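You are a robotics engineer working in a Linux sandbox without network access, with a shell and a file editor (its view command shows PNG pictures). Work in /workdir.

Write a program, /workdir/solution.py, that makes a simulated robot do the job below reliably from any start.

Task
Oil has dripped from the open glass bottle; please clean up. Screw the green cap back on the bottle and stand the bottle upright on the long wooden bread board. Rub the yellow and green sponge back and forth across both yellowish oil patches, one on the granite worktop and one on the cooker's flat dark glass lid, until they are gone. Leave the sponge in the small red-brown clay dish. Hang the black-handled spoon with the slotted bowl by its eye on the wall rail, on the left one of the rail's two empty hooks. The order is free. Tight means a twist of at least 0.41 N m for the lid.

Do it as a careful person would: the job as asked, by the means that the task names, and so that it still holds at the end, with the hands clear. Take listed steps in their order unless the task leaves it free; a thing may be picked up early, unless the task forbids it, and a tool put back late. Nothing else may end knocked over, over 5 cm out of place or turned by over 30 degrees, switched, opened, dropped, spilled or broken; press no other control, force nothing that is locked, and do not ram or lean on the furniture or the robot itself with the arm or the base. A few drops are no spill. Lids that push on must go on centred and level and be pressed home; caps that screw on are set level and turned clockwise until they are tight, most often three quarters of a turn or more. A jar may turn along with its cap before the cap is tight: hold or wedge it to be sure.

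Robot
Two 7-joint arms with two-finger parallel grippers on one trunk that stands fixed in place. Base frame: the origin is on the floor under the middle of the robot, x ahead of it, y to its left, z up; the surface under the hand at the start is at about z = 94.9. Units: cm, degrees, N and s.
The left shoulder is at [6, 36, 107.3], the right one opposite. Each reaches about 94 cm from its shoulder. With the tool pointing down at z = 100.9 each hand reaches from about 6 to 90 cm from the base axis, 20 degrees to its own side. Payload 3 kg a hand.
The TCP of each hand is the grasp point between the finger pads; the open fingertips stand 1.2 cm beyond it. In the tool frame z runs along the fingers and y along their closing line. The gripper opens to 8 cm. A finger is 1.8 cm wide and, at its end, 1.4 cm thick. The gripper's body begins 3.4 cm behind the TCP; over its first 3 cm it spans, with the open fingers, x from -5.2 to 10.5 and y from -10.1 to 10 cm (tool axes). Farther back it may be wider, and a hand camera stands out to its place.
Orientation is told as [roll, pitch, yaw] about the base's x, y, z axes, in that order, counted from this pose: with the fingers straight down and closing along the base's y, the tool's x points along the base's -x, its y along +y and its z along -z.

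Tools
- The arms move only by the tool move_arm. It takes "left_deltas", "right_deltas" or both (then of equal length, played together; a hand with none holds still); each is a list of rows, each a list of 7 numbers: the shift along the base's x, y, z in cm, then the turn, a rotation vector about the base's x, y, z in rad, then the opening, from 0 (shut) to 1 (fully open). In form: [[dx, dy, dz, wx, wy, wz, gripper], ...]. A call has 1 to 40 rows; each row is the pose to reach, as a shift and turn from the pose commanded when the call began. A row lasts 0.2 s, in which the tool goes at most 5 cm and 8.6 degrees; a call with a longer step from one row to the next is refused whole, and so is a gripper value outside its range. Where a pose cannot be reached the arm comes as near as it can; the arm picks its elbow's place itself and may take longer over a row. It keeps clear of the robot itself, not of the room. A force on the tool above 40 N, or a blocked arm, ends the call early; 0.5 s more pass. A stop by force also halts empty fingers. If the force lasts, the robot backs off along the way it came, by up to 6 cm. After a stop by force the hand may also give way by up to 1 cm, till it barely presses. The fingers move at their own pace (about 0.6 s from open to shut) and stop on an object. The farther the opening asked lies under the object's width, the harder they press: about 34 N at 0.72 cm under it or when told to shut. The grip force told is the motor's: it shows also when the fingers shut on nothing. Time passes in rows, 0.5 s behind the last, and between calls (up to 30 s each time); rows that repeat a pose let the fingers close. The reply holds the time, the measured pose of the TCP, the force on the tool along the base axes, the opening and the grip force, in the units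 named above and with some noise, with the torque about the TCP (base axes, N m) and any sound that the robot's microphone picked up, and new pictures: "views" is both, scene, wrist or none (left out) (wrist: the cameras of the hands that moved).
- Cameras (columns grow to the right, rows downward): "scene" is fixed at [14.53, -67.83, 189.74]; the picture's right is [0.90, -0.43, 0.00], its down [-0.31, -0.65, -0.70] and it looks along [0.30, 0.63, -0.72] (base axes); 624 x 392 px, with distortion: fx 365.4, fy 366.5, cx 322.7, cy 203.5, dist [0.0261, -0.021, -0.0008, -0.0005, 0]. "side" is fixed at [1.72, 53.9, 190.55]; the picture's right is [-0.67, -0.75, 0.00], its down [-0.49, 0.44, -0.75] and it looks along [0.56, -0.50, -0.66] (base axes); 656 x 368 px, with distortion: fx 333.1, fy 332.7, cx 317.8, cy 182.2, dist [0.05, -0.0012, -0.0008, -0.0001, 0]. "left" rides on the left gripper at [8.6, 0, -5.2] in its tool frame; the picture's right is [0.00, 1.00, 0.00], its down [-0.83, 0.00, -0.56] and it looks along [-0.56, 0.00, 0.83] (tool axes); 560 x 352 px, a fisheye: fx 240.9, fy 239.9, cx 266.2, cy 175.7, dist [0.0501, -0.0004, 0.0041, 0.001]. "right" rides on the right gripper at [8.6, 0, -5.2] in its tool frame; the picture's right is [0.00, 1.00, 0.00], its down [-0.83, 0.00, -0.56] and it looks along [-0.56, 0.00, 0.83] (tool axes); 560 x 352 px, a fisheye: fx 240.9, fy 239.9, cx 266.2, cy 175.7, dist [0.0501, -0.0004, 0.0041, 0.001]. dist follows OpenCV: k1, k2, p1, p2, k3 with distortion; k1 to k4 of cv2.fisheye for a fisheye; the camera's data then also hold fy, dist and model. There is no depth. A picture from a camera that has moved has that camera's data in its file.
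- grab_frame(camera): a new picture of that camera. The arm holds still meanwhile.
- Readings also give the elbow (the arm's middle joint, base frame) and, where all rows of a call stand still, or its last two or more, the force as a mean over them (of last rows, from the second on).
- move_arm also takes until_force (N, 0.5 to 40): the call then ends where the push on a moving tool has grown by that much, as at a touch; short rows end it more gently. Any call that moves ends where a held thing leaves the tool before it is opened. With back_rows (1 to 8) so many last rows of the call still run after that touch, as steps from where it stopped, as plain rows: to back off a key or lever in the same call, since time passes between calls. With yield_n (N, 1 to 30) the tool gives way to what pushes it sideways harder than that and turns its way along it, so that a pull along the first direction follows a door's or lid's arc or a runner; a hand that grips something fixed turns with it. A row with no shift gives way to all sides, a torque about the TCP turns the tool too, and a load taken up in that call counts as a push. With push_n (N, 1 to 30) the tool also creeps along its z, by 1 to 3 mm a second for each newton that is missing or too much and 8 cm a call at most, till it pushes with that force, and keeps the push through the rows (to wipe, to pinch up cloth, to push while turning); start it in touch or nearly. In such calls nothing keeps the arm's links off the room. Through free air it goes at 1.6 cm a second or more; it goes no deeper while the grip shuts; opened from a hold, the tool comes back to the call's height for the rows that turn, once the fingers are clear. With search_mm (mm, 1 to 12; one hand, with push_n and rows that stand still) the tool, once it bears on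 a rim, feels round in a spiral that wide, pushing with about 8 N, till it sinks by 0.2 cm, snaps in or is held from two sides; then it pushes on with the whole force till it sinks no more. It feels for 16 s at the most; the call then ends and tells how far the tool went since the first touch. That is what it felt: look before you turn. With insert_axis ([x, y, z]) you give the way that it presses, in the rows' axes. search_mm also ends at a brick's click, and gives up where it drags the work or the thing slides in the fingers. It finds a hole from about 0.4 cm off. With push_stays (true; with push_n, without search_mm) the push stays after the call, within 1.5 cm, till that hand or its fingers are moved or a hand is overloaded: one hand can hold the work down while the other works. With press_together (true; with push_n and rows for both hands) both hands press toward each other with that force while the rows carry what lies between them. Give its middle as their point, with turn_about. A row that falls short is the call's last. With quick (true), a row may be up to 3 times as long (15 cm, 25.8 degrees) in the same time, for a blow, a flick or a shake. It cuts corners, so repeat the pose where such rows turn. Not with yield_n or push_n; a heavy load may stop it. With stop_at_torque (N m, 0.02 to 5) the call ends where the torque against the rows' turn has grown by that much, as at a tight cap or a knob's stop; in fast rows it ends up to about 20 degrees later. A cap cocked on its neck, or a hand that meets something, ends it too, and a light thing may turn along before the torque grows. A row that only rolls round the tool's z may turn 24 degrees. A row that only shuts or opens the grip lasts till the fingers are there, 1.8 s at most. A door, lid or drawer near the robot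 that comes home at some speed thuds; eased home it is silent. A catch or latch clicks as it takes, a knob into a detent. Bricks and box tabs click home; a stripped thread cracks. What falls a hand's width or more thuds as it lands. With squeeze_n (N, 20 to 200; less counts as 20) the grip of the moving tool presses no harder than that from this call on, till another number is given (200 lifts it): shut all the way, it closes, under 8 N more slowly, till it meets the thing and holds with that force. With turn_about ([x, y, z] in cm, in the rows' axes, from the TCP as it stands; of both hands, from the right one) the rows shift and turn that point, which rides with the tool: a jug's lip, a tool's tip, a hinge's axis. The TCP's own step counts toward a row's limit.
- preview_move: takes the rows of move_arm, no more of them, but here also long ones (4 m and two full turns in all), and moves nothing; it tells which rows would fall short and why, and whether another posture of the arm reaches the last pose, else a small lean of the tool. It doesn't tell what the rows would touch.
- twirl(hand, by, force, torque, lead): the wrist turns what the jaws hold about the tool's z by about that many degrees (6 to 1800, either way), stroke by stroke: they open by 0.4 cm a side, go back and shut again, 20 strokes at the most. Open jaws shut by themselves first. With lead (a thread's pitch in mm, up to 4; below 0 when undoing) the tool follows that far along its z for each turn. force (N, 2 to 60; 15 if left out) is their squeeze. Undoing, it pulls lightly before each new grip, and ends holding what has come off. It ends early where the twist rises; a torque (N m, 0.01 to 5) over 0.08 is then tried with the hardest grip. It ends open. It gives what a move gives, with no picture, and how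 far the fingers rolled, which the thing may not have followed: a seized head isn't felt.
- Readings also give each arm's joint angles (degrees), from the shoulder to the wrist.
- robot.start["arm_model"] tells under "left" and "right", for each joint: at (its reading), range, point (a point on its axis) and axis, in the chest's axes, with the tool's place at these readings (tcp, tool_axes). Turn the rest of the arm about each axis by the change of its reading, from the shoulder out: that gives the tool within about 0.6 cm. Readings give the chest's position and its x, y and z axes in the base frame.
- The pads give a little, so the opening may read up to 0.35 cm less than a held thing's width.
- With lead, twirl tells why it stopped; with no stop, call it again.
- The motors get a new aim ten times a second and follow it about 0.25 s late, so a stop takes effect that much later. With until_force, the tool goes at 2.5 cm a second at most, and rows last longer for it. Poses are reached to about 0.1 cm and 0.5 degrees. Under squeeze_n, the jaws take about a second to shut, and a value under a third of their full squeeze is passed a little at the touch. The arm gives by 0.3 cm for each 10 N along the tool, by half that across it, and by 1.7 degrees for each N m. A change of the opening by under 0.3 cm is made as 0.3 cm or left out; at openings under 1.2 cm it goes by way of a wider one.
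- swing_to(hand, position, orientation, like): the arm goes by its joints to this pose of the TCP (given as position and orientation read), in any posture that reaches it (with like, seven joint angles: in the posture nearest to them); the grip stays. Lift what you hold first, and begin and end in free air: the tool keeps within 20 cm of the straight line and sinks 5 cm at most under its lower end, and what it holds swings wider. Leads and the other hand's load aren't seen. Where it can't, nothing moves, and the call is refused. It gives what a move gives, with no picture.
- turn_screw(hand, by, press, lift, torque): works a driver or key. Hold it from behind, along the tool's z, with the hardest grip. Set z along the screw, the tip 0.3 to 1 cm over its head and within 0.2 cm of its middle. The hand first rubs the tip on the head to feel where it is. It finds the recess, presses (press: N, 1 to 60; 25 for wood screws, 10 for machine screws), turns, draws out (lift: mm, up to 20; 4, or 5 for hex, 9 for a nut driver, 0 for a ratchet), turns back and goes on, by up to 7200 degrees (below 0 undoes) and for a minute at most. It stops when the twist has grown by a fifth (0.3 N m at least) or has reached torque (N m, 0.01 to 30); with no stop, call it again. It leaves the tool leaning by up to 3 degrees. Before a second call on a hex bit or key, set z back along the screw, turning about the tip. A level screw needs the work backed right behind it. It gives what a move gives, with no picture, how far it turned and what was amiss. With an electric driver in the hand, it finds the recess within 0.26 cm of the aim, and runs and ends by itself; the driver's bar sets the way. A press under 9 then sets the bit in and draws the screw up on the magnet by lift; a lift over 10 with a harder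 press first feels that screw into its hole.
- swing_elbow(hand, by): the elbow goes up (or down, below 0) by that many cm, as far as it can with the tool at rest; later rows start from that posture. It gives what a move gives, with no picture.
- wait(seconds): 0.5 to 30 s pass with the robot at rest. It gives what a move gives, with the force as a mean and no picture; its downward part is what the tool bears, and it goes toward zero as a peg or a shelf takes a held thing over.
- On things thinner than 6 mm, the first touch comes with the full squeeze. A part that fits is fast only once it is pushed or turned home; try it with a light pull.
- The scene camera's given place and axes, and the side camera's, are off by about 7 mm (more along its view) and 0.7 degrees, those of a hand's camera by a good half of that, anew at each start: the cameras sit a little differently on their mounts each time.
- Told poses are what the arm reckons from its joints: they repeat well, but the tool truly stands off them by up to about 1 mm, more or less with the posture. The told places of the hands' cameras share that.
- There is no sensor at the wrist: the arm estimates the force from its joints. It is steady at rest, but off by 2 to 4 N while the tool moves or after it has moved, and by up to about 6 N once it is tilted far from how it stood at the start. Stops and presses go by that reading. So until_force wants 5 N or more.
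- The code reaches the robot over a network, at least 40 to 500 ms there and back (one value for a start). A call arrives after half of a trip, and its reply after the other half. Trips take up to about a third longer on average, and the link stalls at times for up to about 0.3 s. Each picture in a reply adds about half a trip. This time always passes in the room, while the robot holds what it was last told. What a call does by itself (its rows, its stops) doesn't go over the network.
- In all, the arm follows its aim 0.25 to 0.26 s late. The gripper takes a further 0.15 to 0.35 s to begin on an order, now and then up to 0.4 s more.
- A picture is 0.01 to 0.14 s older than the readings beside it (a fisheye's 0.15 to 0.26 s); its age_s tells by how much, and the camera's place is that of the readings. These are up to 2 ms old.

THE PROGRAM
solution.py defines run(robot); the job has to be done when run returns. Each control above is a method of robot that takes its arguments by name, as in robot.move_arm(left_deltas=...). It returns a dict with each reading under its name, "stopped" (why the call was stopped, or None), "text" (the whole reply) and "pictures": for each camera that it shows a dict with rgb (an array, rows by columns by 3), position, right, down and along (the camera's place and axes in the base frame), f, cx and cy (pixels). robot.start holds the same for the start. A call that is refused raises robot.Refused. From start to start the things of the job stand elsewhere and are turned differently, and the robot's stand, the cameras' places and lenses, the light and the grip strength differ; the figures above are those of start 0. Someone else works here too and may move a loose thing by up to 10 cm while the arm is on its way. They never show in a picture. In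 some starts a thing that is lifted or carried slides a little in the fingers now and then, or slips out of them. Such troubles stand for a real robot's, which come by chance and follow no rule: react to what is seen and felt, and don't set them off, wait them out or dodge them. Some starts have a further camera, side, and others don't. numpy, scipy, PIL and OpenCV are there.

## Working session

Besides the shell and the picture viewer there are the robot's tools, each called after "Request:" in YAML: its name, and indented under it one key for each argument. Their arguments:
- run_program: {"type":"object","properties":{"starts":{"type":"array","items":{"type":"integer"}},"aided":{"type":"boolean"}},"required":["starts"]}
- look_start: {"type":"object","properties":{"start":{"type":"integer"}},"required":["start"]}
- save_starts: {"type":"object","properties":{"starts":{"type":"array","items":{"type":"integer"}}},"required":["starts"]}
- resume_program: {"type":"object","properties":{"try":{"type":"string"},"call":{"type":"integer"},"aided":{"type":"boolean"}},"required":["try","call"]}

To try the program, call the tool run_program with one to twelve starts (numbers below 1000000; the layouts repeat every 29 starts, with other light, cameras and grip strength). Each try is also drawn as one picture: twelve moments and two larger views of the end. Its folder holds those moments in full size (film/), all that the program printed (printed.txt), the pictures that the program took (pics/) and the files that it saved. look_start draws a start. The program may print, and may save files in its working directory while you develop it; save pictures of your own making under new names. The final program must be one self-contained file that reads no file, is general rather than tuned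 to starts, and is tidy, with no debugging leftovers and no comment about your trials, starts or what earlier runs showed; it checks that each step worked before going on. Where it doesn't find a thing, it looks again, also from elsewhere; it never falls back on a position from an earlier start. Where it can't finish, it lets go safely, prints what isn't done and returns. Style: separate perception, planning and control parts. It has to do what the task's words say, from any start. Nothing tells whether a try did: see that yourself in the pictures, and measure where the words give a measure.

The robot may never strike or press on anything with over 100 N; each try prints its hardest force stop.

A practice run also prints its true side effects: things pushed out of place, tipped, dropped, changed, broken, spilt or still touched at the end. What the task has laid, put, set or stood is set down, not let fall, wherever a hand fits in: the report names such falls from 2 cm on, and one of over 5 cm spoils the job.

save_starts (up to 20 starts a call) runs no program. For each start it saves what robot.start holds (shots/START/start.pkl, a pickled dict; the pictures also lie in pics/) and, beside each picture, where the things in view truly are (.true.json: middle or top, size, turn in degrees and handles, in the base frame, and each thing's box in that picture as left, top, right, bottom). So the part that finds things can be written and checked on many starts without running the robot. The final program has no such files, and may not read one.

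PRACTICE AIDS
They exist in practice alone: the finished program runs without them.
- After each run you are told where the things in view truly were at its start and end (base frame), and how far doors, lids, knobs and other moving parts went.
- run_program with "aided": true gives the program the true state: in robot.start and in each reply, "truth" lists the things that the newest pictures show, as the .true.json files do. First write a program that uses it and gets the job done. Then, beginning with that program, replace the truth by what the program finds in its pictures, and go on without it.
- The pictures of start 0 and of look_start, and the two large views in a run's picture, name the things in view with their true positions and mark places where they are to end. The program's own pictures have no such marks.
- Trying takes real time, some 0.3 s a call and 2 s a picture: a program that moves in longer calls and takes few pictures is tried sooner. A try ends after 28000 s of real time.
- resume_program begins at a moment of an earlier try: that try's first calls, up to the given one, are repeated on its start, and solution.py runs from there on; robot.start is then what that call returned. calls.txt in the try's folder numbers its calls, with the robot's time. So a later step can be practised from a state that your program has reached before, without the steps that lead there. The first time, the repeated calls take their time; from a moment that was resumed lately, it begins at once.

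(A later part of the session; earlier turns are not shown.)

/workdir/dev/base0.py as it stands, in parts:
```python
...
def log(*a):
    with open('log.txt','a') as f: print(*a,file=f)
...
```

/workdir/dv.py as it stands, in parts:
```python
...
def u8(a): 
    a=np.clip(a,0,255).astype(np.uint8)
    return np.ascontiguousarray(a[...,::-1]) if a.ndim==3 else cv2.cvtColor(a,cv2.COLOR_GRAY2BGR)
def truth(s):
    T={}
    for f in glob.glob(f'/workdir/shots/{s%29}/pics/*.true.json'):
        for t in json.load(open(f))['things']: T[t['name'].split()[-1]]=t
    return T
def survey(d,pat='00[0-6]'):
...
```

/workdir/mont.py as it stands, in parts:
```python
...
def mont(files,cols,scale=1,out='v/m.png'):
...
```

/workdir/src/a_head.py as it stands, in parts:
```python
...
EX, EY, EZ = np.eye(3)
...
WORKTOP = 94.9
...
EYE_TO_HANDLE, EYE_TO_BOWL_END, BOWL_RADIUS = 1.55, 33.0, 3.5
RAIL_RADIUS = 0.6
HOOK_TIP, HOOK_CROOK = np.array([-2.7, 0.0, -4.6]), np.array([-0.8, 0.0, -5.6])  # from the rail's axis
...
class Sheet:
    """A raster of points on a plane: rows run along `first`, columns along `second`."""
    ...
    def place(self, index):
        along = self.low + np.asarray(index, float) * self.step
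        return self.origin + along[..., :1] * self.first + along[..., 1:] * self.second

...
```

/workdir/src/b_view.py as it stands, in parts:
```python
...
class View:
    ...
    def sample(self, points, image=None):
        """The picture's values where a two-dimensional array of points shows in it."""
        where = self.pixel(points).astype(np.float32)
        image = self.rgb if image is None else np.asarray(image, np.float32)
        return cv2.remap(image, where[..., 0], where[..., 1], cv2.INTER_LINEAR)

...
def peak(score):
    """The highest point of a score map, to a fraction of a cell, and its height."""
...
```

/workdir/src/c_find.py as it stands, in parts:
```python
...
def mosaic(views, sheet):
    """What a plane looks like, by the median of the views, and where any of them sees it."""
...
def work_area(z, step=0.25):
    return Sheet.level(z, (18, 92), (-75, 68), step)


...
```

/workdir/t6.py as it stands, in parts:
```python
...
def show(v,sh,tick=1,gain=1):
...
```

```bash
cd /workdir && cat dv.py mont.py t6.py t7.py lg.sh dev/base0.py dev/kin0.py dev/e4.py
```

```text
import glob,json,os,sys,time,pickle
for f in sorted(glob.glob('/workdir/src/*.py')): exec(compile(open(f).read(),f,'exec'))
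from mont import mont
np.set_printoptions(precision=2,suppress=True,linewidth=200)
def load(f):
    f=f[:-4] if f.endswith('.png') else f
    d=json.load(open(f+'.json'));d['rgb']=cv2.imread(f+'.png')[...,::-1].copy();return d
def V(f,m=None):
    h='left' if 'left' in os.path.basename(f) else 'right'
    return View(h,load(f),np.zeros(6) if m is None else m[h])
def u8(a): 
    a=np.clip(a,0,255).astype(np.uint8)
    return np.ascontiguousarray(a[...,::-1]) if a.ndim==3 else cv2.cvtColor(a,cv2.COLOR_GRAY2BGR)
def truth(s):
    T={}
    for f in glob.glob(f'/workdir/shots/{s%29}/pics/*.true.json'):
        for t in json.load(open(f))['things']: T[t['name'].split()[-1]]=t
    return T
def survey(d,pat='00[0-6]'):
    fs=sorted(glob.glob(f'{d}/pics/{pat}_[lr]*.png'));c=f'{d}/cal.pkl'.replace('/','_');c='v/'+c
    if os.path.exists(c): m,bal=pickle.load(open(c,'rb'))
    else:
        vs=[V(f) for f in fs];m=calibrate_mounts(vs) if len(vs)>2 else {h:np.zeros(6) for h in HANDS};bal={h:calibrate_balance([v for v in vs if v.hand==h]) for h in HANDS};pickle.dump((m,bal),open(c,'wb'))
    def mk(f):
        f=f if '/' in f else f'{d}/pics/{f}'
        h='left' if 'left' in os.path.basename(f) else 'right';return View(h,load(f),m[h],bal[h])
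    return [mk(f) for f in fs],mk
import sys,cv2,numpy as np
def mont(files,cols,scale=1,out='v/m.png'):
    ims=[cv2.imread(f) if isinstance(f,str) else f for f in files]
    ims=[cv2.resize(i,None,fx=scale,fy=scale,interpolation=cv2.INTER_CUBIC if scale>1 else cv2.INTER_AREA) for i in ims]
    h=max(i.shape[0] for i in ims);w=max(i.shape[1] for i in ims)
    rows=(len(ims)+cols-1)//cols
    M=np.zeros((rows*h,cols*w,3),np.uint8)
    for k,i in enumerate(ims):
        r,c=divmod(k,cols);M[r*h:r*h+i.shape[0],c*w:c*w+i.shape[1]]=i
        if isinstance(files[k],str): cv2.putText(M,files[k].replace('shots/','').replace('pics/','')[-28:-4],(c*w+3,r*h+12),0,.4,(0,255,255),1)
    cv2.imwrite(out,M)
if __name__=='__main__':
    mont(sys.argv[3:],int(sys.argv[1]),float(sys.argv[2]))
from dv import *
M=pickle.load(open('mounts.pkl','rb'));m=M[0]
def show(v,sh,tick=1,gain=1):
    a=u8(v.sample(sh.points)*gain)
    for k in range(2):
        for t in np.arange(np.ceil(sh.low[k]),sh.low[k]+sh.shape[k]*sh.step,tick):
            i=int(round((t-sh.low[k])/sh.step))
            if i>=sh.shape[k]:continue
            if k==0:a[i,::6]=(0,255,255);cv2.putText(a,'%g'%t,(0,i),0,.4,(0,255,255))
            else:a[::6,i]=(0,255,255);cv2.putText(a,'%g'%t,(i,10),0,.4,(0,255,255))
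    return a
if __name__=='__main__':
  ims=[show(V('runs/006_start0/pics/036_left',m),Sheet.level(95.7,(48,68),(14,22),.03)),
  show(V('runs/004_start0/pics/005_left',m),Sheet([35.8,10.4,94.9],-EZ,unit(np.cross(EZ,[4.4,-9.6,0])),(-26,-6),(-5,5),.03)),
  show(V('runs/004_start0/pics/002_right',m),Sheet([35.8,10.4,94.9],-EZ,unit(np.cross(EZ,[-7.3,28.4,0])),(-26,-6),(-5,5),.03)),
  show(V('runs/003_start0/pics/027_right',m),Sheet([85.6,0,0],-EZ,-EY,(-146,-126),(8,20),.03)),
  show(V('runs/003_start0/pics/014_left',m),Sheet.around([56.4,34.3],98.8,8,.03))]
  h=max(i.shape[0] for i in ims);cv2.imwrite('v/m.png',np.hstack([np.pad(i,((0,h-i.shape[0]),(0,4),(0,0))) for i in ims]))
import dv
from dv import *
def err(th,c,yaw=None,per=180):
    if th is None:return 'NONE'
    return str((th.centre[:2]-np.array(c[:2])).round(2))+('' if yaw is None else '%.1f'%wrap(th.yaw-yaw,per))
def test(vs,s,ims):
    T=truth(s);o=np.array(T['6']['top'])-[84.8,-13,137.1];t=time.time()
    c=np.array(T['sponge']['corners'])[:,:2];e=max(c[1]-c[0],c[2]-c[1],key=np.linalg.norm)
    out=[s,'bot',err(find_bottle(vs),T['bottle']['centre']),'cap',err(find_cap(vs),o+[52,-15,0]),'spg',err(find_sponge(vs),T['sponge']['centre'],bearing(e)),'dish',err(find_dish(vs),T['dish']['centre']),'brd',err(find_board(vs),T['board']['centre'],T['board']['yaw']),'spn',err(find_spoon(vs),np.array(T['spoon']['centre'])-[8.25,0,0],0,360)]
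    for l in(0,1):
        p=find_patch(vs,l);out+=['p',None if p is None else np.r_[p.mean(0)[:2]-o[:2],np.ptp(p,axis=0)[:2]].round(0),'%.2f'%dv.DBG[1]]
        ims.append(u8(dv.DBG[0]*200+50))
    ims.append(u8(mosaic(vs,work_area(WORKTOP))[0]))
    print(*out,'%.1fs'%(time.time()-t))
if __name__=='__main__':
    ims=[]
    for s in(0,1,5,9,17,25): test(survey(f'runs/004_start{s}')[0],s,ims)
    mont(ims[:12],3,1)
cat $1/log.txt | grep -v '>> *$' | sed 's/ T \[/ T[/; s/, /,/g; s/[a-z]* joints allow a turn about the tool.s z of[^]]*\]//; s/the commanded pose now lies.*//' | grep -v '>> *$' | cut -c1-${2:-260}
import numpy as np, cv2, pickle, json
from scipy.spatial.transform import Rotation as Rot
R0=np.diag([-1.,1.,-1.])
def rpy2R(o): return Rot.from_euler('xyz',o,degrees=True).as_matrix()@R0
def R2rpy(R): return Rot.from_matrix(R@R0).as_euler('xyz',degrees=True)
def frame(z,x):
    z=np.array(z,float);z/=np.linalg.norm(z);x=np.array(x,float);x-=z*(x@z);x/=np.linalg.norm(x)
    return np.column_stack([x,np.cross(z,x),z])
class B:
    def __init__(s,robot):
        s.r=robot;s.last=robot.start;s.g={h:min(1,robot.start[h+'_grip_width']/8) for h in('left','right')}
    def pose(s,h): return np.array(s.last[h+'_position']),rpy2R(s.last[h+'_orientation'])
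    def call(s,n,**k):
        r=getattr(s.r,n)(**k)
        if 'left_position' in r: s.last=r
        return r
    def show(s,h,tag=''):
        r=s.last;log(tag,h,'t',r['time'],r[h+'_position'],r[h+'_orientation'],'F',r[h+'_force'],'T',r[h+'_ft_torque'],'w',r[h+'_grip_width'],r[h+'_grasp_force'],'q',r[h+'_joint angles'],r['stopped'])
    def go(s,h,p=None,R=None,g=None,step=4.,hold=0,**k):
        p0,Ra=s.pose(h)
        d=np.zeros(3) if p is None else np.array(p,float)-p0
        w=np.zeros(3) if R is None else Rot.from_matrix(R@Ra.T).as_rotvec()
        if g is not None:s.g[h]=g
        n=max(1,int(np.ceil(max(np.linalg.norm(d)/step,np.degrees(np.linalg.norm(w))/8))))
        rows=[[*map(float,d*i/n),*map(float,w*i/n),s.g[h]] for i in range(1,n+1)]
        rows+=[rows[-1]]*hold
        r=s.call('move_arm',**{h+'_deltas':rows},**k);s.show(h,'go');return r
    def snap(s,c): return s.call('grab_frame',camera=c)
def both(b,T,**k):
    D={};n=1
    for h,(p,R) in T.items():
        p0,Ra=b.pose(h);d=np.array(p,float)-p0;w=Rot.from_matrix(R@Ra.T).as_rotvec();D[h]=(d,w)
        n=max(n,int(np.ceil(max(np.linalg.norm(d)/4,np.degrees(np.linalg.norm(w))/8))))
    r=b.call('move_arm',**{h+'_deltas':[[*map(float,d*min(1,i/n)),*map(float,w*min(1,i/n)),b.g[h]] for i in range(1,n+4)] for h,(d,w) in D.items()},**k)
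    for h in T:b.show(h,'both')
    return r
import warnings;warnings.simplefilter('ignore')
def log(*a):
    with open('log.txt','a') as f: print(*a,file=f)
def extra(r): log('   >>',' | '.join(l for l in r['text'].split('\n') if not l.startswith(('left_','right_','chest','time'))))
def tr(r,*names):
    for t in r.get('truth',[]):
        if any(n in t['name'] for n in names): log('   T',t)
def level(yaw): return frame([np.cos(np.radians(yaw)),np.sin(np.radians(yaw)),0],[0,0,1])
def rel(b,h,d,n=1,g=None,**k):
    if g is not None:b.g[h]=g
    r=b.call('move_arm',**{h+'_deltas':[[*map(float,np.array(d)*i/n),0,0,0,b.g[h]] for i in range(1,n+1)]},**k);b.show(h,'rel');extra(r);return r
import numpy as np, cv2, json, pickle
from scipy.spatial.transform import Rotation as Rot
def rodr(a,t):
    K=np.array([[0,-a[2],a[1]],[a[2],0,-a[0]],[-a[1],a[0],0]]);return np.eye(3)+np.sin(t)*K+(1-np.cos(t))*K@K
class Chain:
    def __init__(s,start,h):
        m=start['arm_model'][h];o=np.array(start['chest position'])
        s.at=np.array(m['at']);s.lim=np.array(m['range']);s.P=np.array(m['point'])+o
        s.A=np.array(m['axis']);s.A/=np.linalg.norm(s.A,axis=1)[:,None];s.tcp=np.array(m['tcp'])+o;s.R=Rot.from_matrix(np.array(m['tool_axes']).T).as_matrix()
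    def fk(s,q):
        R=np.eye(3);t=np.zeros(3);P=[];A=[]
        for p,a,d in zip(s.P,s.A,np.radians(q-s.at)):
            P.append(R@p+t);A.append(R@a);r=rodr(a,d);t=t+R@(p-r@p);R=R@r
        return R@s.tcp+t,R@s.R,np.array(P),np.array(A)
    def jac(s,q):
        p,R,P,A=s.fk(q);return np.vstack([np.cross(A,p-P).T/30,A.T]),p,R
    def ik(s,q,p,R,it=30,margin=3):
        q=np.array(q,float)
        for _ in range(it):
            J,pc,Rc=s.jac(q);e=np.r_[(p-pc)/30,Rot.from_matrix(R@Rc.T).as_rotvec()]
            if np.linalg.norm(e)<1e-3:return q,True
            d=J.T@np.linalg.solve(J@J.T+1e-3*np.eye(6),e);d*=min(1,.3/np.abs(d).max())
            q=np.clip(q+np.degrees(d),s.lim[:,0]+margin,s.lim[:,1]-margin)
        return q,False
class Cam:
    def __init__(s,d):
        s.rgb=d['rgb'];s.p=np.array(d['position'],float);s.R=Rot.from_matrix(np.column_stack([d['right'],d['down'],d['along']])).as_matrix()
        s.f=np.array([d['f'],d.get('fy',d['f'])]);s.c=np.array([d['cx'],d['cy']]);s.k=np.array(d['dist']);s.fish=d['model']=='fisheye'
    def proj(s,X):
        v=(np.asarray(X,float)-s.p)@s.R;r=np.hypot(v[...,0],v[...,1])+1e-9
        if s.fish:
            t=np.arctan2(r,v[...,2]);t2=t*t;k=s.k;d=t*(1+t2*(k[0]+t2*(k[1]+t2*(k[2]+t2*k[3]))))
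            return v[...,:2]*(d/r)[...,None]*s.f+s.c
        x=v[...,:2]/v[...,2:];r2=(x**2).sum(-1,keepdims=True);return x*(1+s.k[0]*r2+s.k[1]*r2*r2)*s.f+s.c
    def local(s,uv):
        x=(np.asarray(uv,float)-s.c)/s.f
        if not s.fish:
            y=x.copy()
            for _ in range(8):
                r2=(y**2).sum(-1,keepdims=True);y=x/(1+s.k[0]*r2+s.k[1]*r2*r2)
            v=np.concatenate([y,np.ones_like(y[...,:1])],-1);return v/np.linalg.norm(v,axis=-1,keepdims=True)
        d=np.linalg.norm(x,axis=-1)+1e-9;t=d.copy();k=s.k
        for _ in range(10):
            t2=t*t;t=d/(1+t2*(k[0]+t2*(k[1]+t2*(k[2]+t2*k[3]))))
        return np.concatenate([x*(np.sin(t)/d)[...,None],np.cos(t)[...,None]],-1)
    def ray(s,uv): return s.local(uv)@s.R.T
    def warp(s,X):
        uv=s.proj(X).astype(np.float32);return cv2.remap(s.rgb,uv[...,0],uv[...,1],cv2.INTER_CUBIC)
def load(f):
    d=json.load(open(f+'.json'));d['rgb']=cv2.imread(f+'.png')[...,::-1].copy();return d
def tri(cams,uvs):
    A=np.zeros((3,3));b=np.zeros(3)
    for c,u in zip(cams,uvs):
        r=c.ray(np.array(u,float));M=np.eye(3)-np.outer(r,r);A+=M;b+=M@c.p
    X=np.linalg.solve(A,b);return X.round(2),[np.round(c.proj(X)-u,1) for c,u in zip(cams,uvs)]
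def run(robot):
    b=B(robot);R='right';L='left'
    both(b,{L:([45,25,130],rpy2R([0,0,0])),R:([41.3,-22.3,106],rpy2R([0,0,-63]))});b.snap(R)
    b.go(R,[41.3,-22.3,97.2],rpy2R([0,0,-63]),step=2)
    rel(b,R,[0,0,0],2,g=0,squeeze_n=20);tr(b.snap(R),'sponge')
    rel(b,R,[0,0,4],2)
    b.go(R,[49.7,-47,101],rpy2R([0,0,0]))
    rel(b,R,[0,0,-9],20,until_force=6);tr(b.snap(R),'sponge')
    def wipe(ys,f):
        rows=[[0,float(y),0,0,0,0,0] for y in ys]
        r=b.call('move_arm',right_deltas=rows,push_n=f);b.show(R,'wipe');extra(r);tr(b.snap(R),'sponge')
    one=[0,0,2,4,6,4,2,0,-2,-4,-6,-4,-2,0]
    wipe(one,8)
    rel(b,R,[2,0,13],3);b.snap(R);rel(b,R,[-2,0,-12.5],3)
    wipe(one+one[2:],8)
    rel(b,R,[2,0,13],3);b.snap(R)
    b.go(R,[40,-9,99],rpy2R([0,0,0]))
    rel(b,R,[0,0,-3],8,until_force=6)
    wipe([y*.7 for y in one+one[2:]],5)
    rel(b,R,[2,0,13],3);b.snap(R)
    b.go(R,[35,-45,112],rpy2R([0,0,0]))
    b.go(L,[57.5,18,127],rpy2R([0,0,0]),g=.5)
    b.go(L,[57.5,18,101],rpy2R([0,0,0]));b.snap(L)
    b.go(L,[57.5,18,96.3],rpy2R([0,0,0]),step=1.5)
    rel(b,L,[0,0,0],2,g=0);tr(b.snap(L),'slotted')
    rel(b,L,[0,0,3],3);tr(b.snap(L),'slotted')
    b.go(L,[50,18,135],rpy2R([0,0,0]))
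    w=np.array([1,0,-1])/2**.5*np.pi
    r=b.call('move_arm',left_deltas=[[*map(float,np.array([18,-28,-4])*i/24),*map(float,w*i/24),0] for i in range(1,25)]);b.show(L);tr(b.snap(L),'slotted')
    r=b.go(L,[77,-13,131],level(-12));r=b.snap(L);tr(r,'slotted');r=b.snap('scene');tr(r,'slotted')
```

View /workdir/start0/pics/000_scene.png

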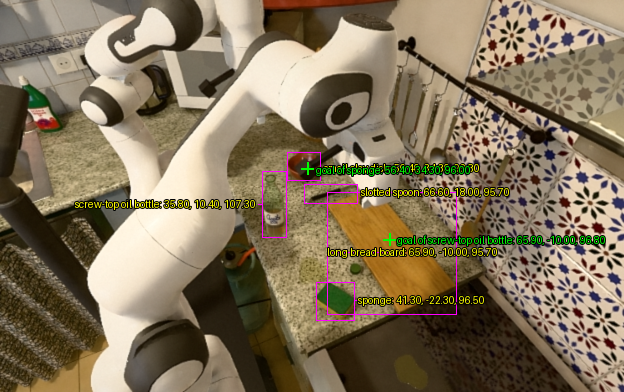

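```bash
cd /workdir && python3 mont.py 2 1.5 runs/004_start0/pics/009_left.png runs/004_start0/pics/009_right.png runs/004_start0/pics/011_left.png runs/004_start0/pics/011_right.png && cat summ.py | head -40; nproc; free -g
```

```text
import pickle,json,glob,sys,os
for s in sorted(int(x) for x in os.listdir('shots')):
    st=pickle.load(open(f'shots/{s}/start.pkl','rb'))
    T={}
    for f in glob.glob(f'shots/{s}/pics/*.true.json'):
        for t in json.load(open(f))['things']: T[t['name']]=t
    print('==',s,list(st['pictures']),st['left_position'],st['right_position'],st['chest position'],[(c,p['rgb'].shape[:2],p['f'],p.get('model')) for c,p in st['pictures'].items()], st['pictures']['scene']['position'])
    for n,t in sorted(T.items()):
        print('    ',n,{k:v for k,v in t.items() if k not in('name','box')})
2
               total        used        free      shared  buff/cache   available
Mem:               3           0           3           0           0           3
Swap:              0           0           0
```

View /workdir/v/m.png

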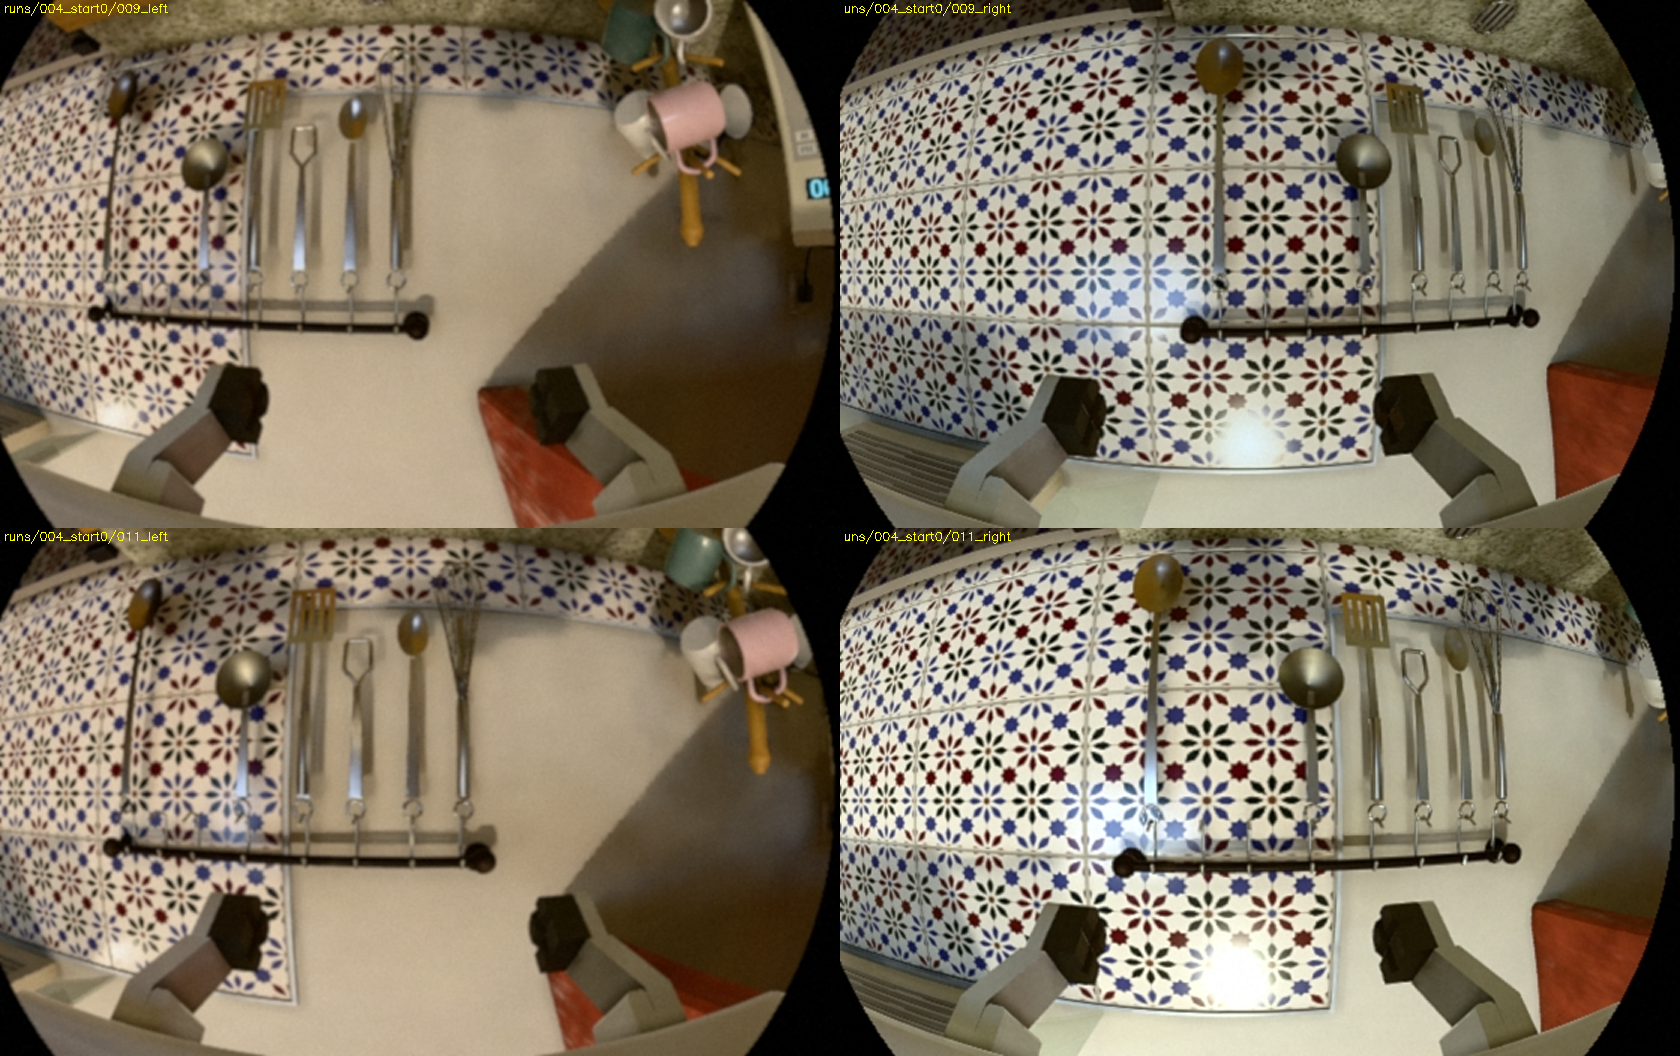

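```bash
cd /workdir && cat > t8.py <<'EOF'
from dv import *
from t6 import show
ims=[]
for s in (0,5,17):
    vs,mk=survey(f'runs/004_start{s}')
    T=truth(s);o=np.array(T['6']['top'])
    for f in ('011_left','011_right'):
        v=mk(f)
        ims.append(show(v,Sheet([o[0]+0.2,0,0],-EZ,-EY,(-147,-122),(-36,32),.08),tick=5))
mont(ims,2,1)
EOF
python3 t8.py
```

```text
(no output)
```

View /workdir/v/m.png

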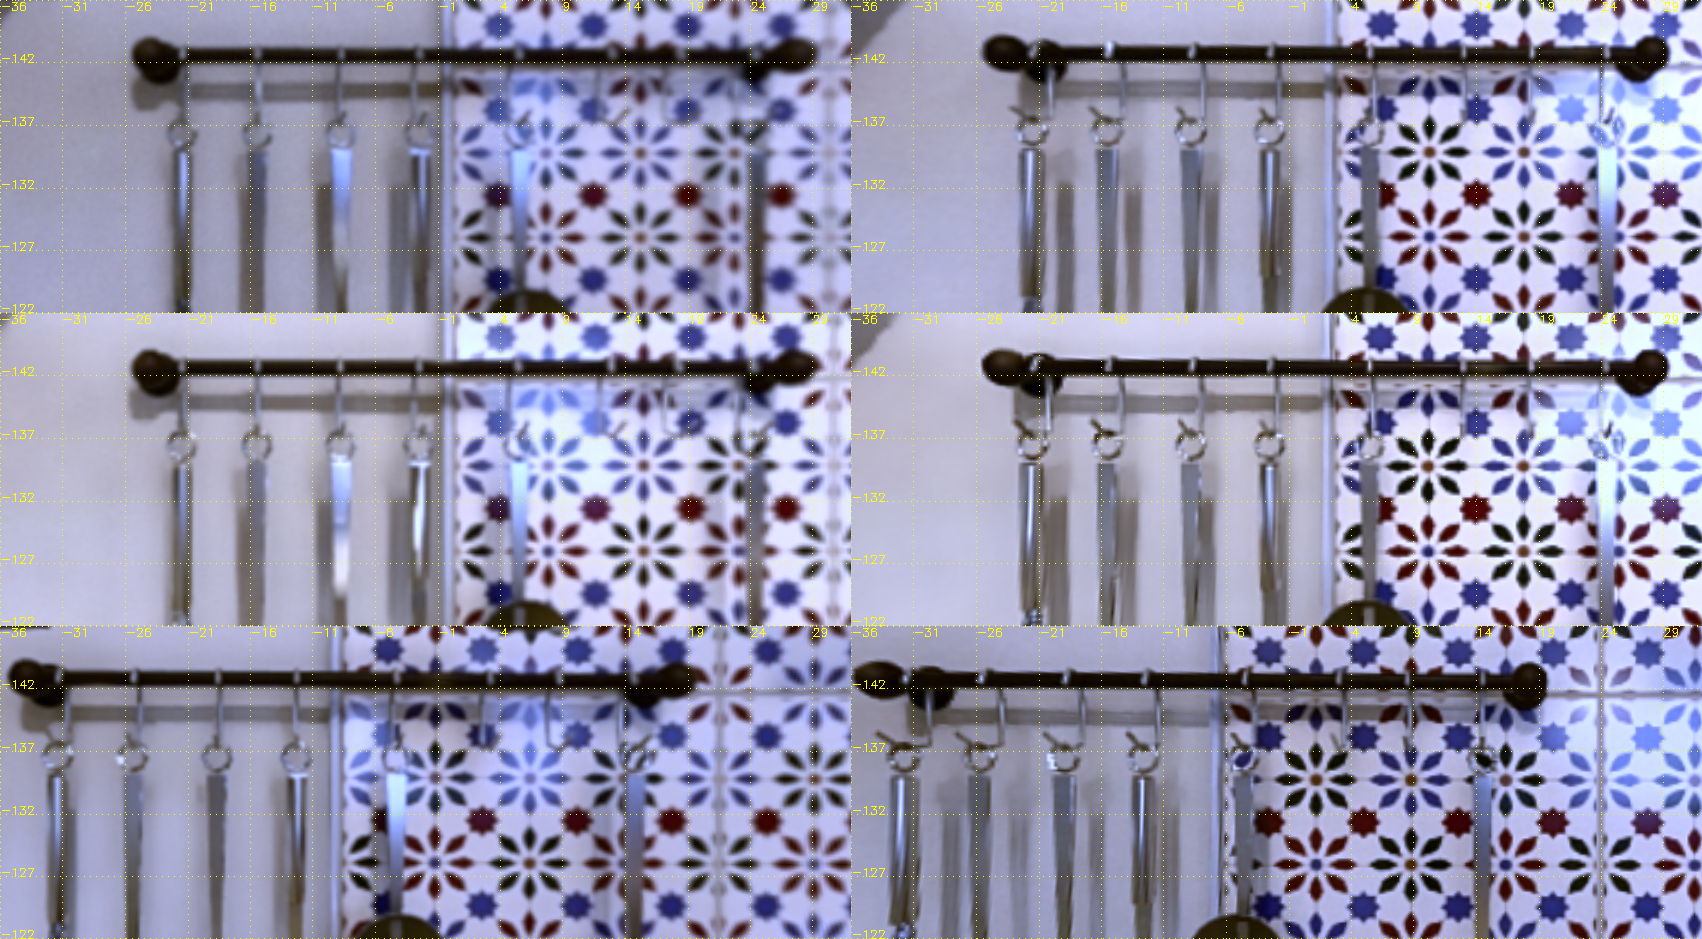

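```bash
cd /workdir && cat > src/d_rail.py <<'EOF'
def rail_plane(view):
    """A point in the plane through the camera and the wall rail, a long dark bar along y."""
    sheet = Sheet([WALL_DISTANCE, 0, 0], EZ, EY, (130, 155), (-18, 22), 0.1)
    level = np.median(np.log(view.sample(sheet.points).mean(axis=-1) + 15), axis=1)
    level = ndimage.uniform_filter1d(level, int(2 * RAIL_RADIUS / sheet.step) | 1)
    apart = int(3 * RAIL_RADIUS / sheet.step)
    contrast = np.minimum(np.roll(level, apart), np.roll(level, -apart)) - level
    row = np.argmax(contrast[apart:-apart]) + apart
    if contrast[row] < 0.4:
        return None
    (offset,), _ = peak(-level[row - 4:row + 5])
    return sheet.place([row - 4 + offset, 0])


def rail_profile(view, point, x, ys):
    """Along the rail, were it this far ahead: its height, and how brightly the hooks' loops stand out on it."""
    z = view.position[2] + (point[2] - view.position[2]) * (x - view.position[0]) / (point[0] - view.position[0])
    strip = np.stack(np.broadcast_arrays(x, ys, z + np.array([[-0.2], [0.0], [0.2]])), axis=-1)
    level = np.log(view.sample(strip).mean(axis=(0, 2)) + 15)
    bar = ndimage.grey_opening(level, int(1.4 / (ys[1] - ys[0])))
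    dark = bar < np.median(bar[np.abs(ys) < 18]) + 0.45
    return z, np.minimum(level - bar, 0.8) * ndimage.binary_opening(dark, np.ones(len(ys) // 4))


def handle_edges(view, crook):
    """How strongly long upright edges, as of a hanging utensil, show under a hook."""
    strip = Sheet(crook, -EZ, EY, (3.0, 13.0), (-1.3, 1.3), 0.1)
    level = np.log(view.sample(strip.points).mean(axis=-1) + 15)
    across, along = np.diff(level, axis=1), np.diff(level, axis=0)[:, 8:-8]
    return np.abs(across.mean(axis=0)).mean() / (np.abs(along).mean() + 0.01)


def find_hook(views):
    """The front of the rail at the left one of its two empty hooks."""
    planes = [(view, point) for view in views if (point := rail_plane(view)) is not None]
    if len({view.hand for view, _ in planes}) < 2:
        return None
    xs, ys = WALL_DISTANCE + np.arange(-15, 15, 0.1), np.arange(-45, 45, 0.05)

    def loops_at(x):
        heights, loops = zip(*(rail_profile(view, point, x, ys) for view, point in planes))
        return np.mean(heights), ndimage.gaussian_filter1d(np.mean(loops, axis=0), 3)

    (index,), _ = peak(np.array([(loops_at(x)[1] ** 2).sum() for x in xs]))
    x = np.interp(index, np.arange(len(xs)), xs)
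    z, loops = loops_at(x)
    found, _ = signal.find_peaks(loops, height=0.25 * loops.max(), distance=60)
    hooks = [np.array([x, ys[k], z]) for k in found]
    edges = np.array([np.median([handle_edges(view, hook + HOOK_CROOK) for view, _ in planes]) for hook in hooks])
    global DBG; DBG=(ys[found],loops[found],edges,[rail_profile(view, point, x, ys)[0] for view, point in planes],np.sort(loops[signal.find_peaks(loops,distance=60)[0]])[::-1][8:10])
    empty = [hook for hook, edge in zip(hooks, edges) if edge < 0.6]
    return empty[-1] if len(empty) == 2 else None


EOF
sed -i 's/^RAIL_RADIUS = 0.6/RAIL_RADIUS, WALL_DISTANCE = 0.6, 85.0/; s/^HOOK_TIP, HOOK_CROOK = .*/HOOK_TIP, HOOK_CROOK = np.array([-1.85, 0.0, -4.5]), np.array([0.1, 0.0, -5.5])  # from the front of the rail/' src/a_head.py
cat > t9.py <<'EOF'
import dv
from dv import *
for s in (0,1,5,9,17,25):
    vs,mk=survey(f'runs/004_start{s}')
    T=truth(s);o=np.array(T['6']['top'])
    for fs in (('009_left','009_right','011_left','011_right'),('011_left','011_right')):
        t=time.time();h=find_hook([mk(f) for f in fs])
        print(s,None if h is None else h-o,'%.1f'%(time.time()-t),np.array(dv.DBG[3]));print('    ',dv.DBG[0]-o[1]-13,dv.DBG[1],dv.DBG[4],dv.DBG[2])
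print(T['6'])
EOF
python3 t9.py; python3 --version
```

```text
0 None 3.1 [142.55 142.64 142.51 142.66]
     [-24.45 -18.45 -13.    -5.5    2.45   8.75  15.45  21.45] [0.59 0.76 0.78 0.79 0.79 0.79 0.8  0.8 ] [0.11 0.04] [2.77 0.67 0.31 1.02 2.51 1.75 2.39 2.74]
0 None 1.6 [142.5  142.66]
     [-24.4  -18.45 -13.    -5.5    2.45   8.75  15.4   21.4 ] [0.79 0.79 0.78 0.79 0.8  0.79 0.8  0.8 ] [0.15 0.05] [3.01 0.8  0.36 0.79 2.17 1.81 2.37 2.95]
1 None 3.4 [142.62 142.52 142.56 142.52]
     [-24.6  -18.6  -13.1   -5.6    2.4    8.7   15.4   21.45] [0.6  0.79 0.79 0.79 0.79 0.78 0.6  0.6 ] [0.11 0.06] [3.55 0.68 0.31 1.3  2.87 1.3  2.2  3.57]
1 None 1.9 [142.57 142.53]
     [-24.7  -18.65 -13.1   -5.6    2.4    8.7   15.4   21.45] [0.4  0.78 0.78 0.79 0.79 0.78 0.8  0.79] [0.07 0.05] [3.84 0.82 0.35 0.99 2.89 1.29 2.22 3.55]
5 None 3.2 [142.61 142.65 142.6  142.63]
     [-24.35 -18.35 -12.95  -5.45   2.5    8.8   15.5   21.5 ] [0.4  0.4  0.59 0.79 0.79 0.79 0.59 0.6 ] [0.06 0.05] [2.68 0.68 0.32 0.94 2.63 1.15 1.53 3.8 ]
5 None 1.6 [142.59 142.62]
     [-24.35 -18.35 -12.95  -5.45   2.5    8.8   15.45  21.45] [0.4  0.4  0.78 0.78 0.79 0.79 0.79 0.8 ] [0.08 0.02] [2.55 0.75 0.35 0.95 2.59 1.16 1.48 3.8 ]
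9 None 3.4 [142.71 142.54 142.68 142.57]
     [-24.65 -18.65 -13.1   -5.6    2.4    8.75  15.45  21.5 ] [0.79 0.79 0.78 0.79 0.79 0.78 0.79 0.59] [0.14 0.08] [2.86 0.62 0.32 1.25 3.01 1.26 2.21 3.33]
9 None 1.7 [142.69 142.59]
     [-24.7  -18.7  -13.15  -5.65   2.35   8.75  15.45  21.5 ] [0.79 0.79 0.79 0.79 0.78 0.78 0.79 0.79] [0.17 0.07] [3.03 0.82 0.35 1.08 2.97 1.26 2.27 3.64]
17 None 3.4 [142.64 142.56 142.59 142.56]
     [-24.55 -18.55 -13.05  -5.6    2.35   8.65  15.35  21.35] [0.77 0.78 0.78 0.78 0.78 0.79 0.79 0.79] [0.1  0.07] [1.71 0.68 0.35 1.31 3.45 2.44 2.28 3.83]
17 None 1.6 [142.56 142.53]
     [-24.5  -18.5  -13.1   -5.65   2.3    8.55  15.25  21.2 ] [0.77 0.77 0.78 0.78 0.79 0.79 0.79 0.79] [0.12 0.08] [1.88 0.68 0.34 1.47 3.43 2.49 2.33 3.46]
25 None 3.4 [142.53 142.61 142.54 142.63]
     [-24.4  -18.45 -12.95  -5.5    2.5    8.75  15.5   21.45] [0.58 0.59 0.79 0.78 0.79 0.79 0.79 0.79] [0.06 0.06] [1.99 0.71 0.35 1.25 2.56 2.44 2.39 3.02]
25 None 1.6 [142.56 142.66]
     [-24.45 -18.45 -12.95  -5.5    2.55   8.8   15.5   21.5 ] [0.78 0.78 0.79 0.79 0.8  0.79 0.8  0.8 ] [0.1  0.09] [2.02 0.7  0.35 1.52 2.5  2.46 2.36 3.17]
{'name': 'tool rail hook 6', 'top': [84.8, -3.0, 137.1], 'size': [0.8, 3.6], 'yaw': -90.0}
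Python 3.13.15
```

```bash
cd /workdir && python3 - <<'EOF'
s=open('src/d_rail.py').read()
s=s.replace("""    dark = bar < np.median(bar[np.abs(ys) < 18]) + 0.45
    return z, np.minimum(level - bar, 0.8) * ndimage""","""    dark = bar < np.median(bar[np.abs(ys) < 18]) + 0.75
    return z, (level - bar) * ndimage""")
s=s.replace("np.abs(across.mean(axis=0)).mean() / (np.abs(along).mean() + 0.01)","np.abs(np.median(across, axis=0)).mean() / (np.abs(along).mean() + 0.005)")
s=s.replace("np.arange(-15, 15, 0.1)","np.arange(-15, 15, 0.25)")
s=s.replace("""    empty = [hook for hook, edge in zip(hooks, edges) if edge < 0.6]
    return empty[-1] if len(empty) == 2 else None""","""    return hooks[np.argsort(edges)[:2].max()] if len(hooks) > 2 else None""")
open('src/d_rail.py','w').write(s)
EOF
python3 t9.py
```

```text
0 [ 0.18 -0.    5.49] 1.4 [142.56 142.64 142.51 142.67]
     [-24.45 -18.45 -13.    -5.5    2.45   8.75  15.45  21.45] [1.04 1.05 1.1  1.29 1.28 1.27 1.34 1.41] [0.11 0.04] [3.45 0.36 0.04 1.17 3.17 2.45 3.44 3.81]
0 [ 0.17 -0.    5.49] 0.7 [142.51 142.66]
     [-24.45 -18.45 -13.    -5.5    2.45   8.75  15.45  21.45] [1.11 1.17 1.14 1.33 1.33 1.37 1.54 1.52] [0.15 0.05] [3.96 0.43 0.04 1.24 2.73 2.76 3.41 3.96]
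1 [ 0.2  -0.1   5.46] 1.5 [142.62 142.52 142.56 142.52]
     [-24.6 -18.6 -13.1  -5.6   2.4   8.7  15.4  21.4] [1.4  1.3  1.39 1.35 1.43 1.37 1.56 1.58] [0.15 0.06] [4.81 0.33 0.03 1.42 3.91 1.88 3.15 5.25]
1 [ 0.23 -0.1   5.45] 0.7 [142.56 142.53]
     [-24.65 -18.6  -13.1   -5.6    2.4    8.7   15.4   21.45] [1.44 1.26 1.36 1.31 1.44 1.4  1.71 1.63] [0.15 0.06] [4.82 0.41 0.02 1.39 3.91 1.84 3.15 5.09]
5 [0.34 0.05 5.53] 1.3 [142.61 142.66 142.6  142.63]
     [-24.4  -18.4  -12.95  -5.45   2.55   8.8   15.5   21.5 ] [1.27 1.23 1.25 1.34 1.39 1.47 1.39 1.51] [0.16 0.05] [3.4  0.28 0.03 0.92 3.5  1.47 2.28 5.2 ]
5 [0.26 0.05 5.51] 0.7 [142.59 142.62]
     [-24.35 -18.4  -12.95  -5.45   2.5    8.8   15.45  21.45] [1.24 1.33 1.22 1.31 1.34 1.43 1.45 1.55] [0.2  0.02] [2.77 0.41 0.03 1.36 3.56 1.53 2.23 5.19]
9 [ 0.36 -0.15  5.53] 1.5 [142.71 142.54 142.68 142.57]
     [-24.65 -18.65 -13.15  -5.6    2.4    8.75  15.45  21.5 ] [1.33 1.33 1.21 1.35 1.33 1.23 1.2  0.94] [0.14 0.08] [3.62 0.34 0.04 1.43 3.78 1.69 3.16 4.2 ]
9 [ 0.44 -0.15  5.54] 0.7 [142.69 142.59]
     [-24.7  -18.7  -13.15  -5.65   2.4    8.75  15.45  21.5 ] [1.35 1.37 1.3  1.4  1.4  1.33 1.3  1.3 ] [0.17 0.07] [3.75 0.48 0.03 1.56 3.25 1.64 3.3  4.83]
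17 [-0.06 -0.05  5.49] 1.4 [142.64 142.56 142.59 142.56]
     [-24.5  -18.55 -13.05  -5.6    2.35   8.65  15.35  21.35] [1.21 1.38 1.34 1.35 1.38 1.43 1.48 1.39] [0.13 0.07] [2.31 0.31 0.03 1.06 4.4  2.92 3.04 5.04]
17 [-0.19 -0.1   5.45] 0.7 [142.57 142.54]
     [-24.5  -18.55 -13.1   -5.65   2.3    8.55  15.25  21.25] [1.23 1.36 1.22 1.33 1.4  1.4  1.54 1.44] [0.12 0.08] [2.63 0.28 0.03 1.02 4.25 3.13 3.02 4.66]
25 [0.28 0.05 5.51] 1.4 [142.56 142.64 142.57 142.67]
     [-24.45 -18.45 -12.95  -5.45   2.55   8.85  15.55  21.55] [1.05 1.16 1.24 1.29 1.32 1.21 1.28 1.24] [0.09 0.07] [2.81 0.35 0.07 1.2  3.45 3.06 3.2  4.2 ]
25 [0.25 0.05 5.51] 0.9 [142.56 142.66]
     [-24.45 -18.5  -12.95  -5.5    2.6    8.8   15.5   21.55] [1.07 1.24 1.2  1.24 1.41 1.24 1.27 1.35] [0.1  0.09] [2.83 0.31 0.04 1.24 3.48 3.5  3.09 4.24]
{'name': 'tool rail hook 6', 'top': [84.8, -3.0, 137.1], 'size': [0.8, 3.6], 'yaw': -90.0}
```

```bash
cd /workdir && cat > t8.py <<'EOF'
from dv import *
from t6 import show
ims=[]
vs,mk=survey(f'runs/004_start0')
for f in sorted(glob.glob('runs/003_start0/pics/0[23]*_right.png')):
    v=mk(f);print(f,v.position,v.axes[:,2])
for f,y in (('027',-13),('029',-13),('033',-13),('033',-18.5)):
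    v=mk(f'runs/003_start0/pics/{f}_right.png')
    ims.append(show(v,Sheet([0,y,0],-EZ,EX,(-145,-134),(81,89),.02),tick=1))
for s,f,y in ((0,'011_right',21.5),(0,'011_right',15.5),(17,'011_right',25.5),(25,'011_right',25.5)):
    vs,mk=survey(f'runs/004_start{s}')
    ims.append(show(mk(f),Sheet([0,y,0],-EZ,EX,(-145,-134),(81,89),.02),tick=1))
mont(ims,4,1)
EOF
python3 t8.py
```

```text
runs/003_start0/pics/027_right.png [ 57.33 -13.03 142.45] [ 0.83 -0.01 -0.56]
runs/003_start0/pics/029_right.png [ 69.37 -13.02 139.41] [ 0.83 -0.   -0.56]
runs/003_start0/pics/033_right.png [ 69.83 -22.22 139.46] [ 0.74  0.37 -0.56]
```

View /workdir/v/m.png

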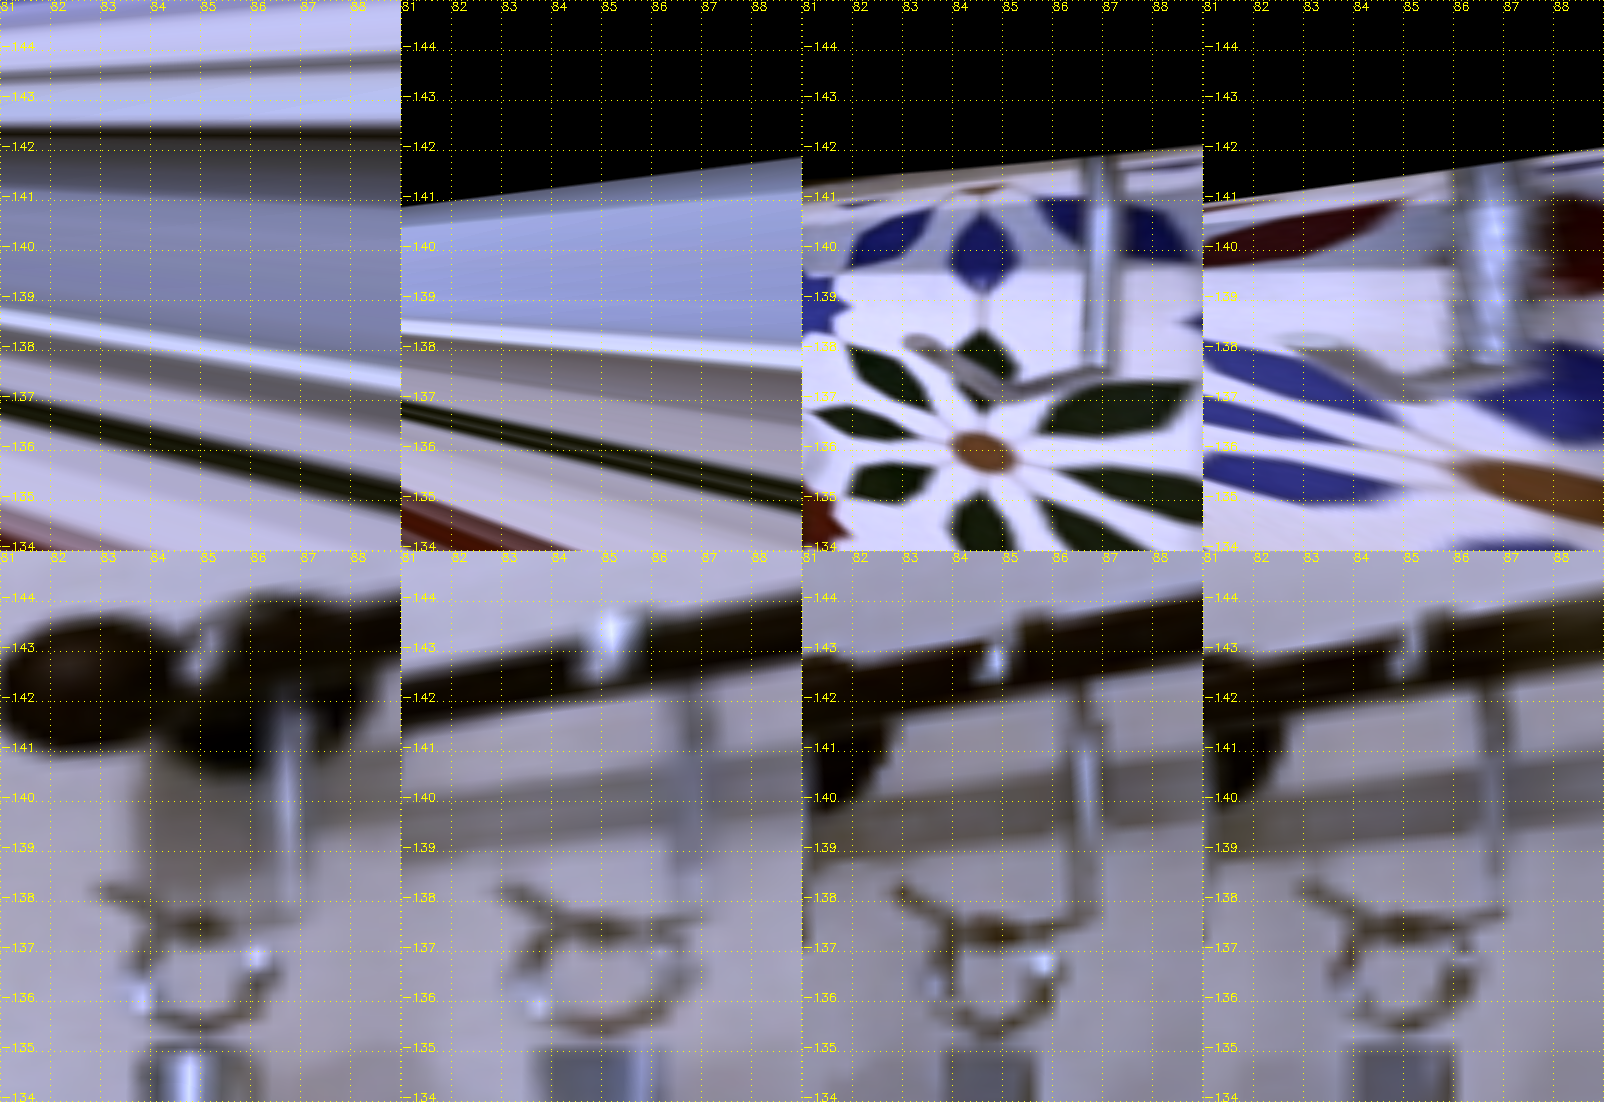

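```bash
cd /workdir && sed -i 's/^HOOK_TIP, HOOK_CROOK = .*/HOOK_TIP, HOOK_CROOK = np.array([-1.95, 0.0, -4.45]), np.array([-0.15, 0.0, -5.45])  # from the front of the rail/' src/a_head.py && cat > t10.py <<'EOF'
from dv import *
ims=[]
for s in(0,1,5,9,17,25):
    vs,_=survey(f'runs/004_start{s}')
    ims.append(u8(mosaic(vs,work_area(WORKTOP))[0]*1.3)[::-1,::-1])
mont(ims,3,1)
EOF
python3 t10.py
```

```text
(no output)
```

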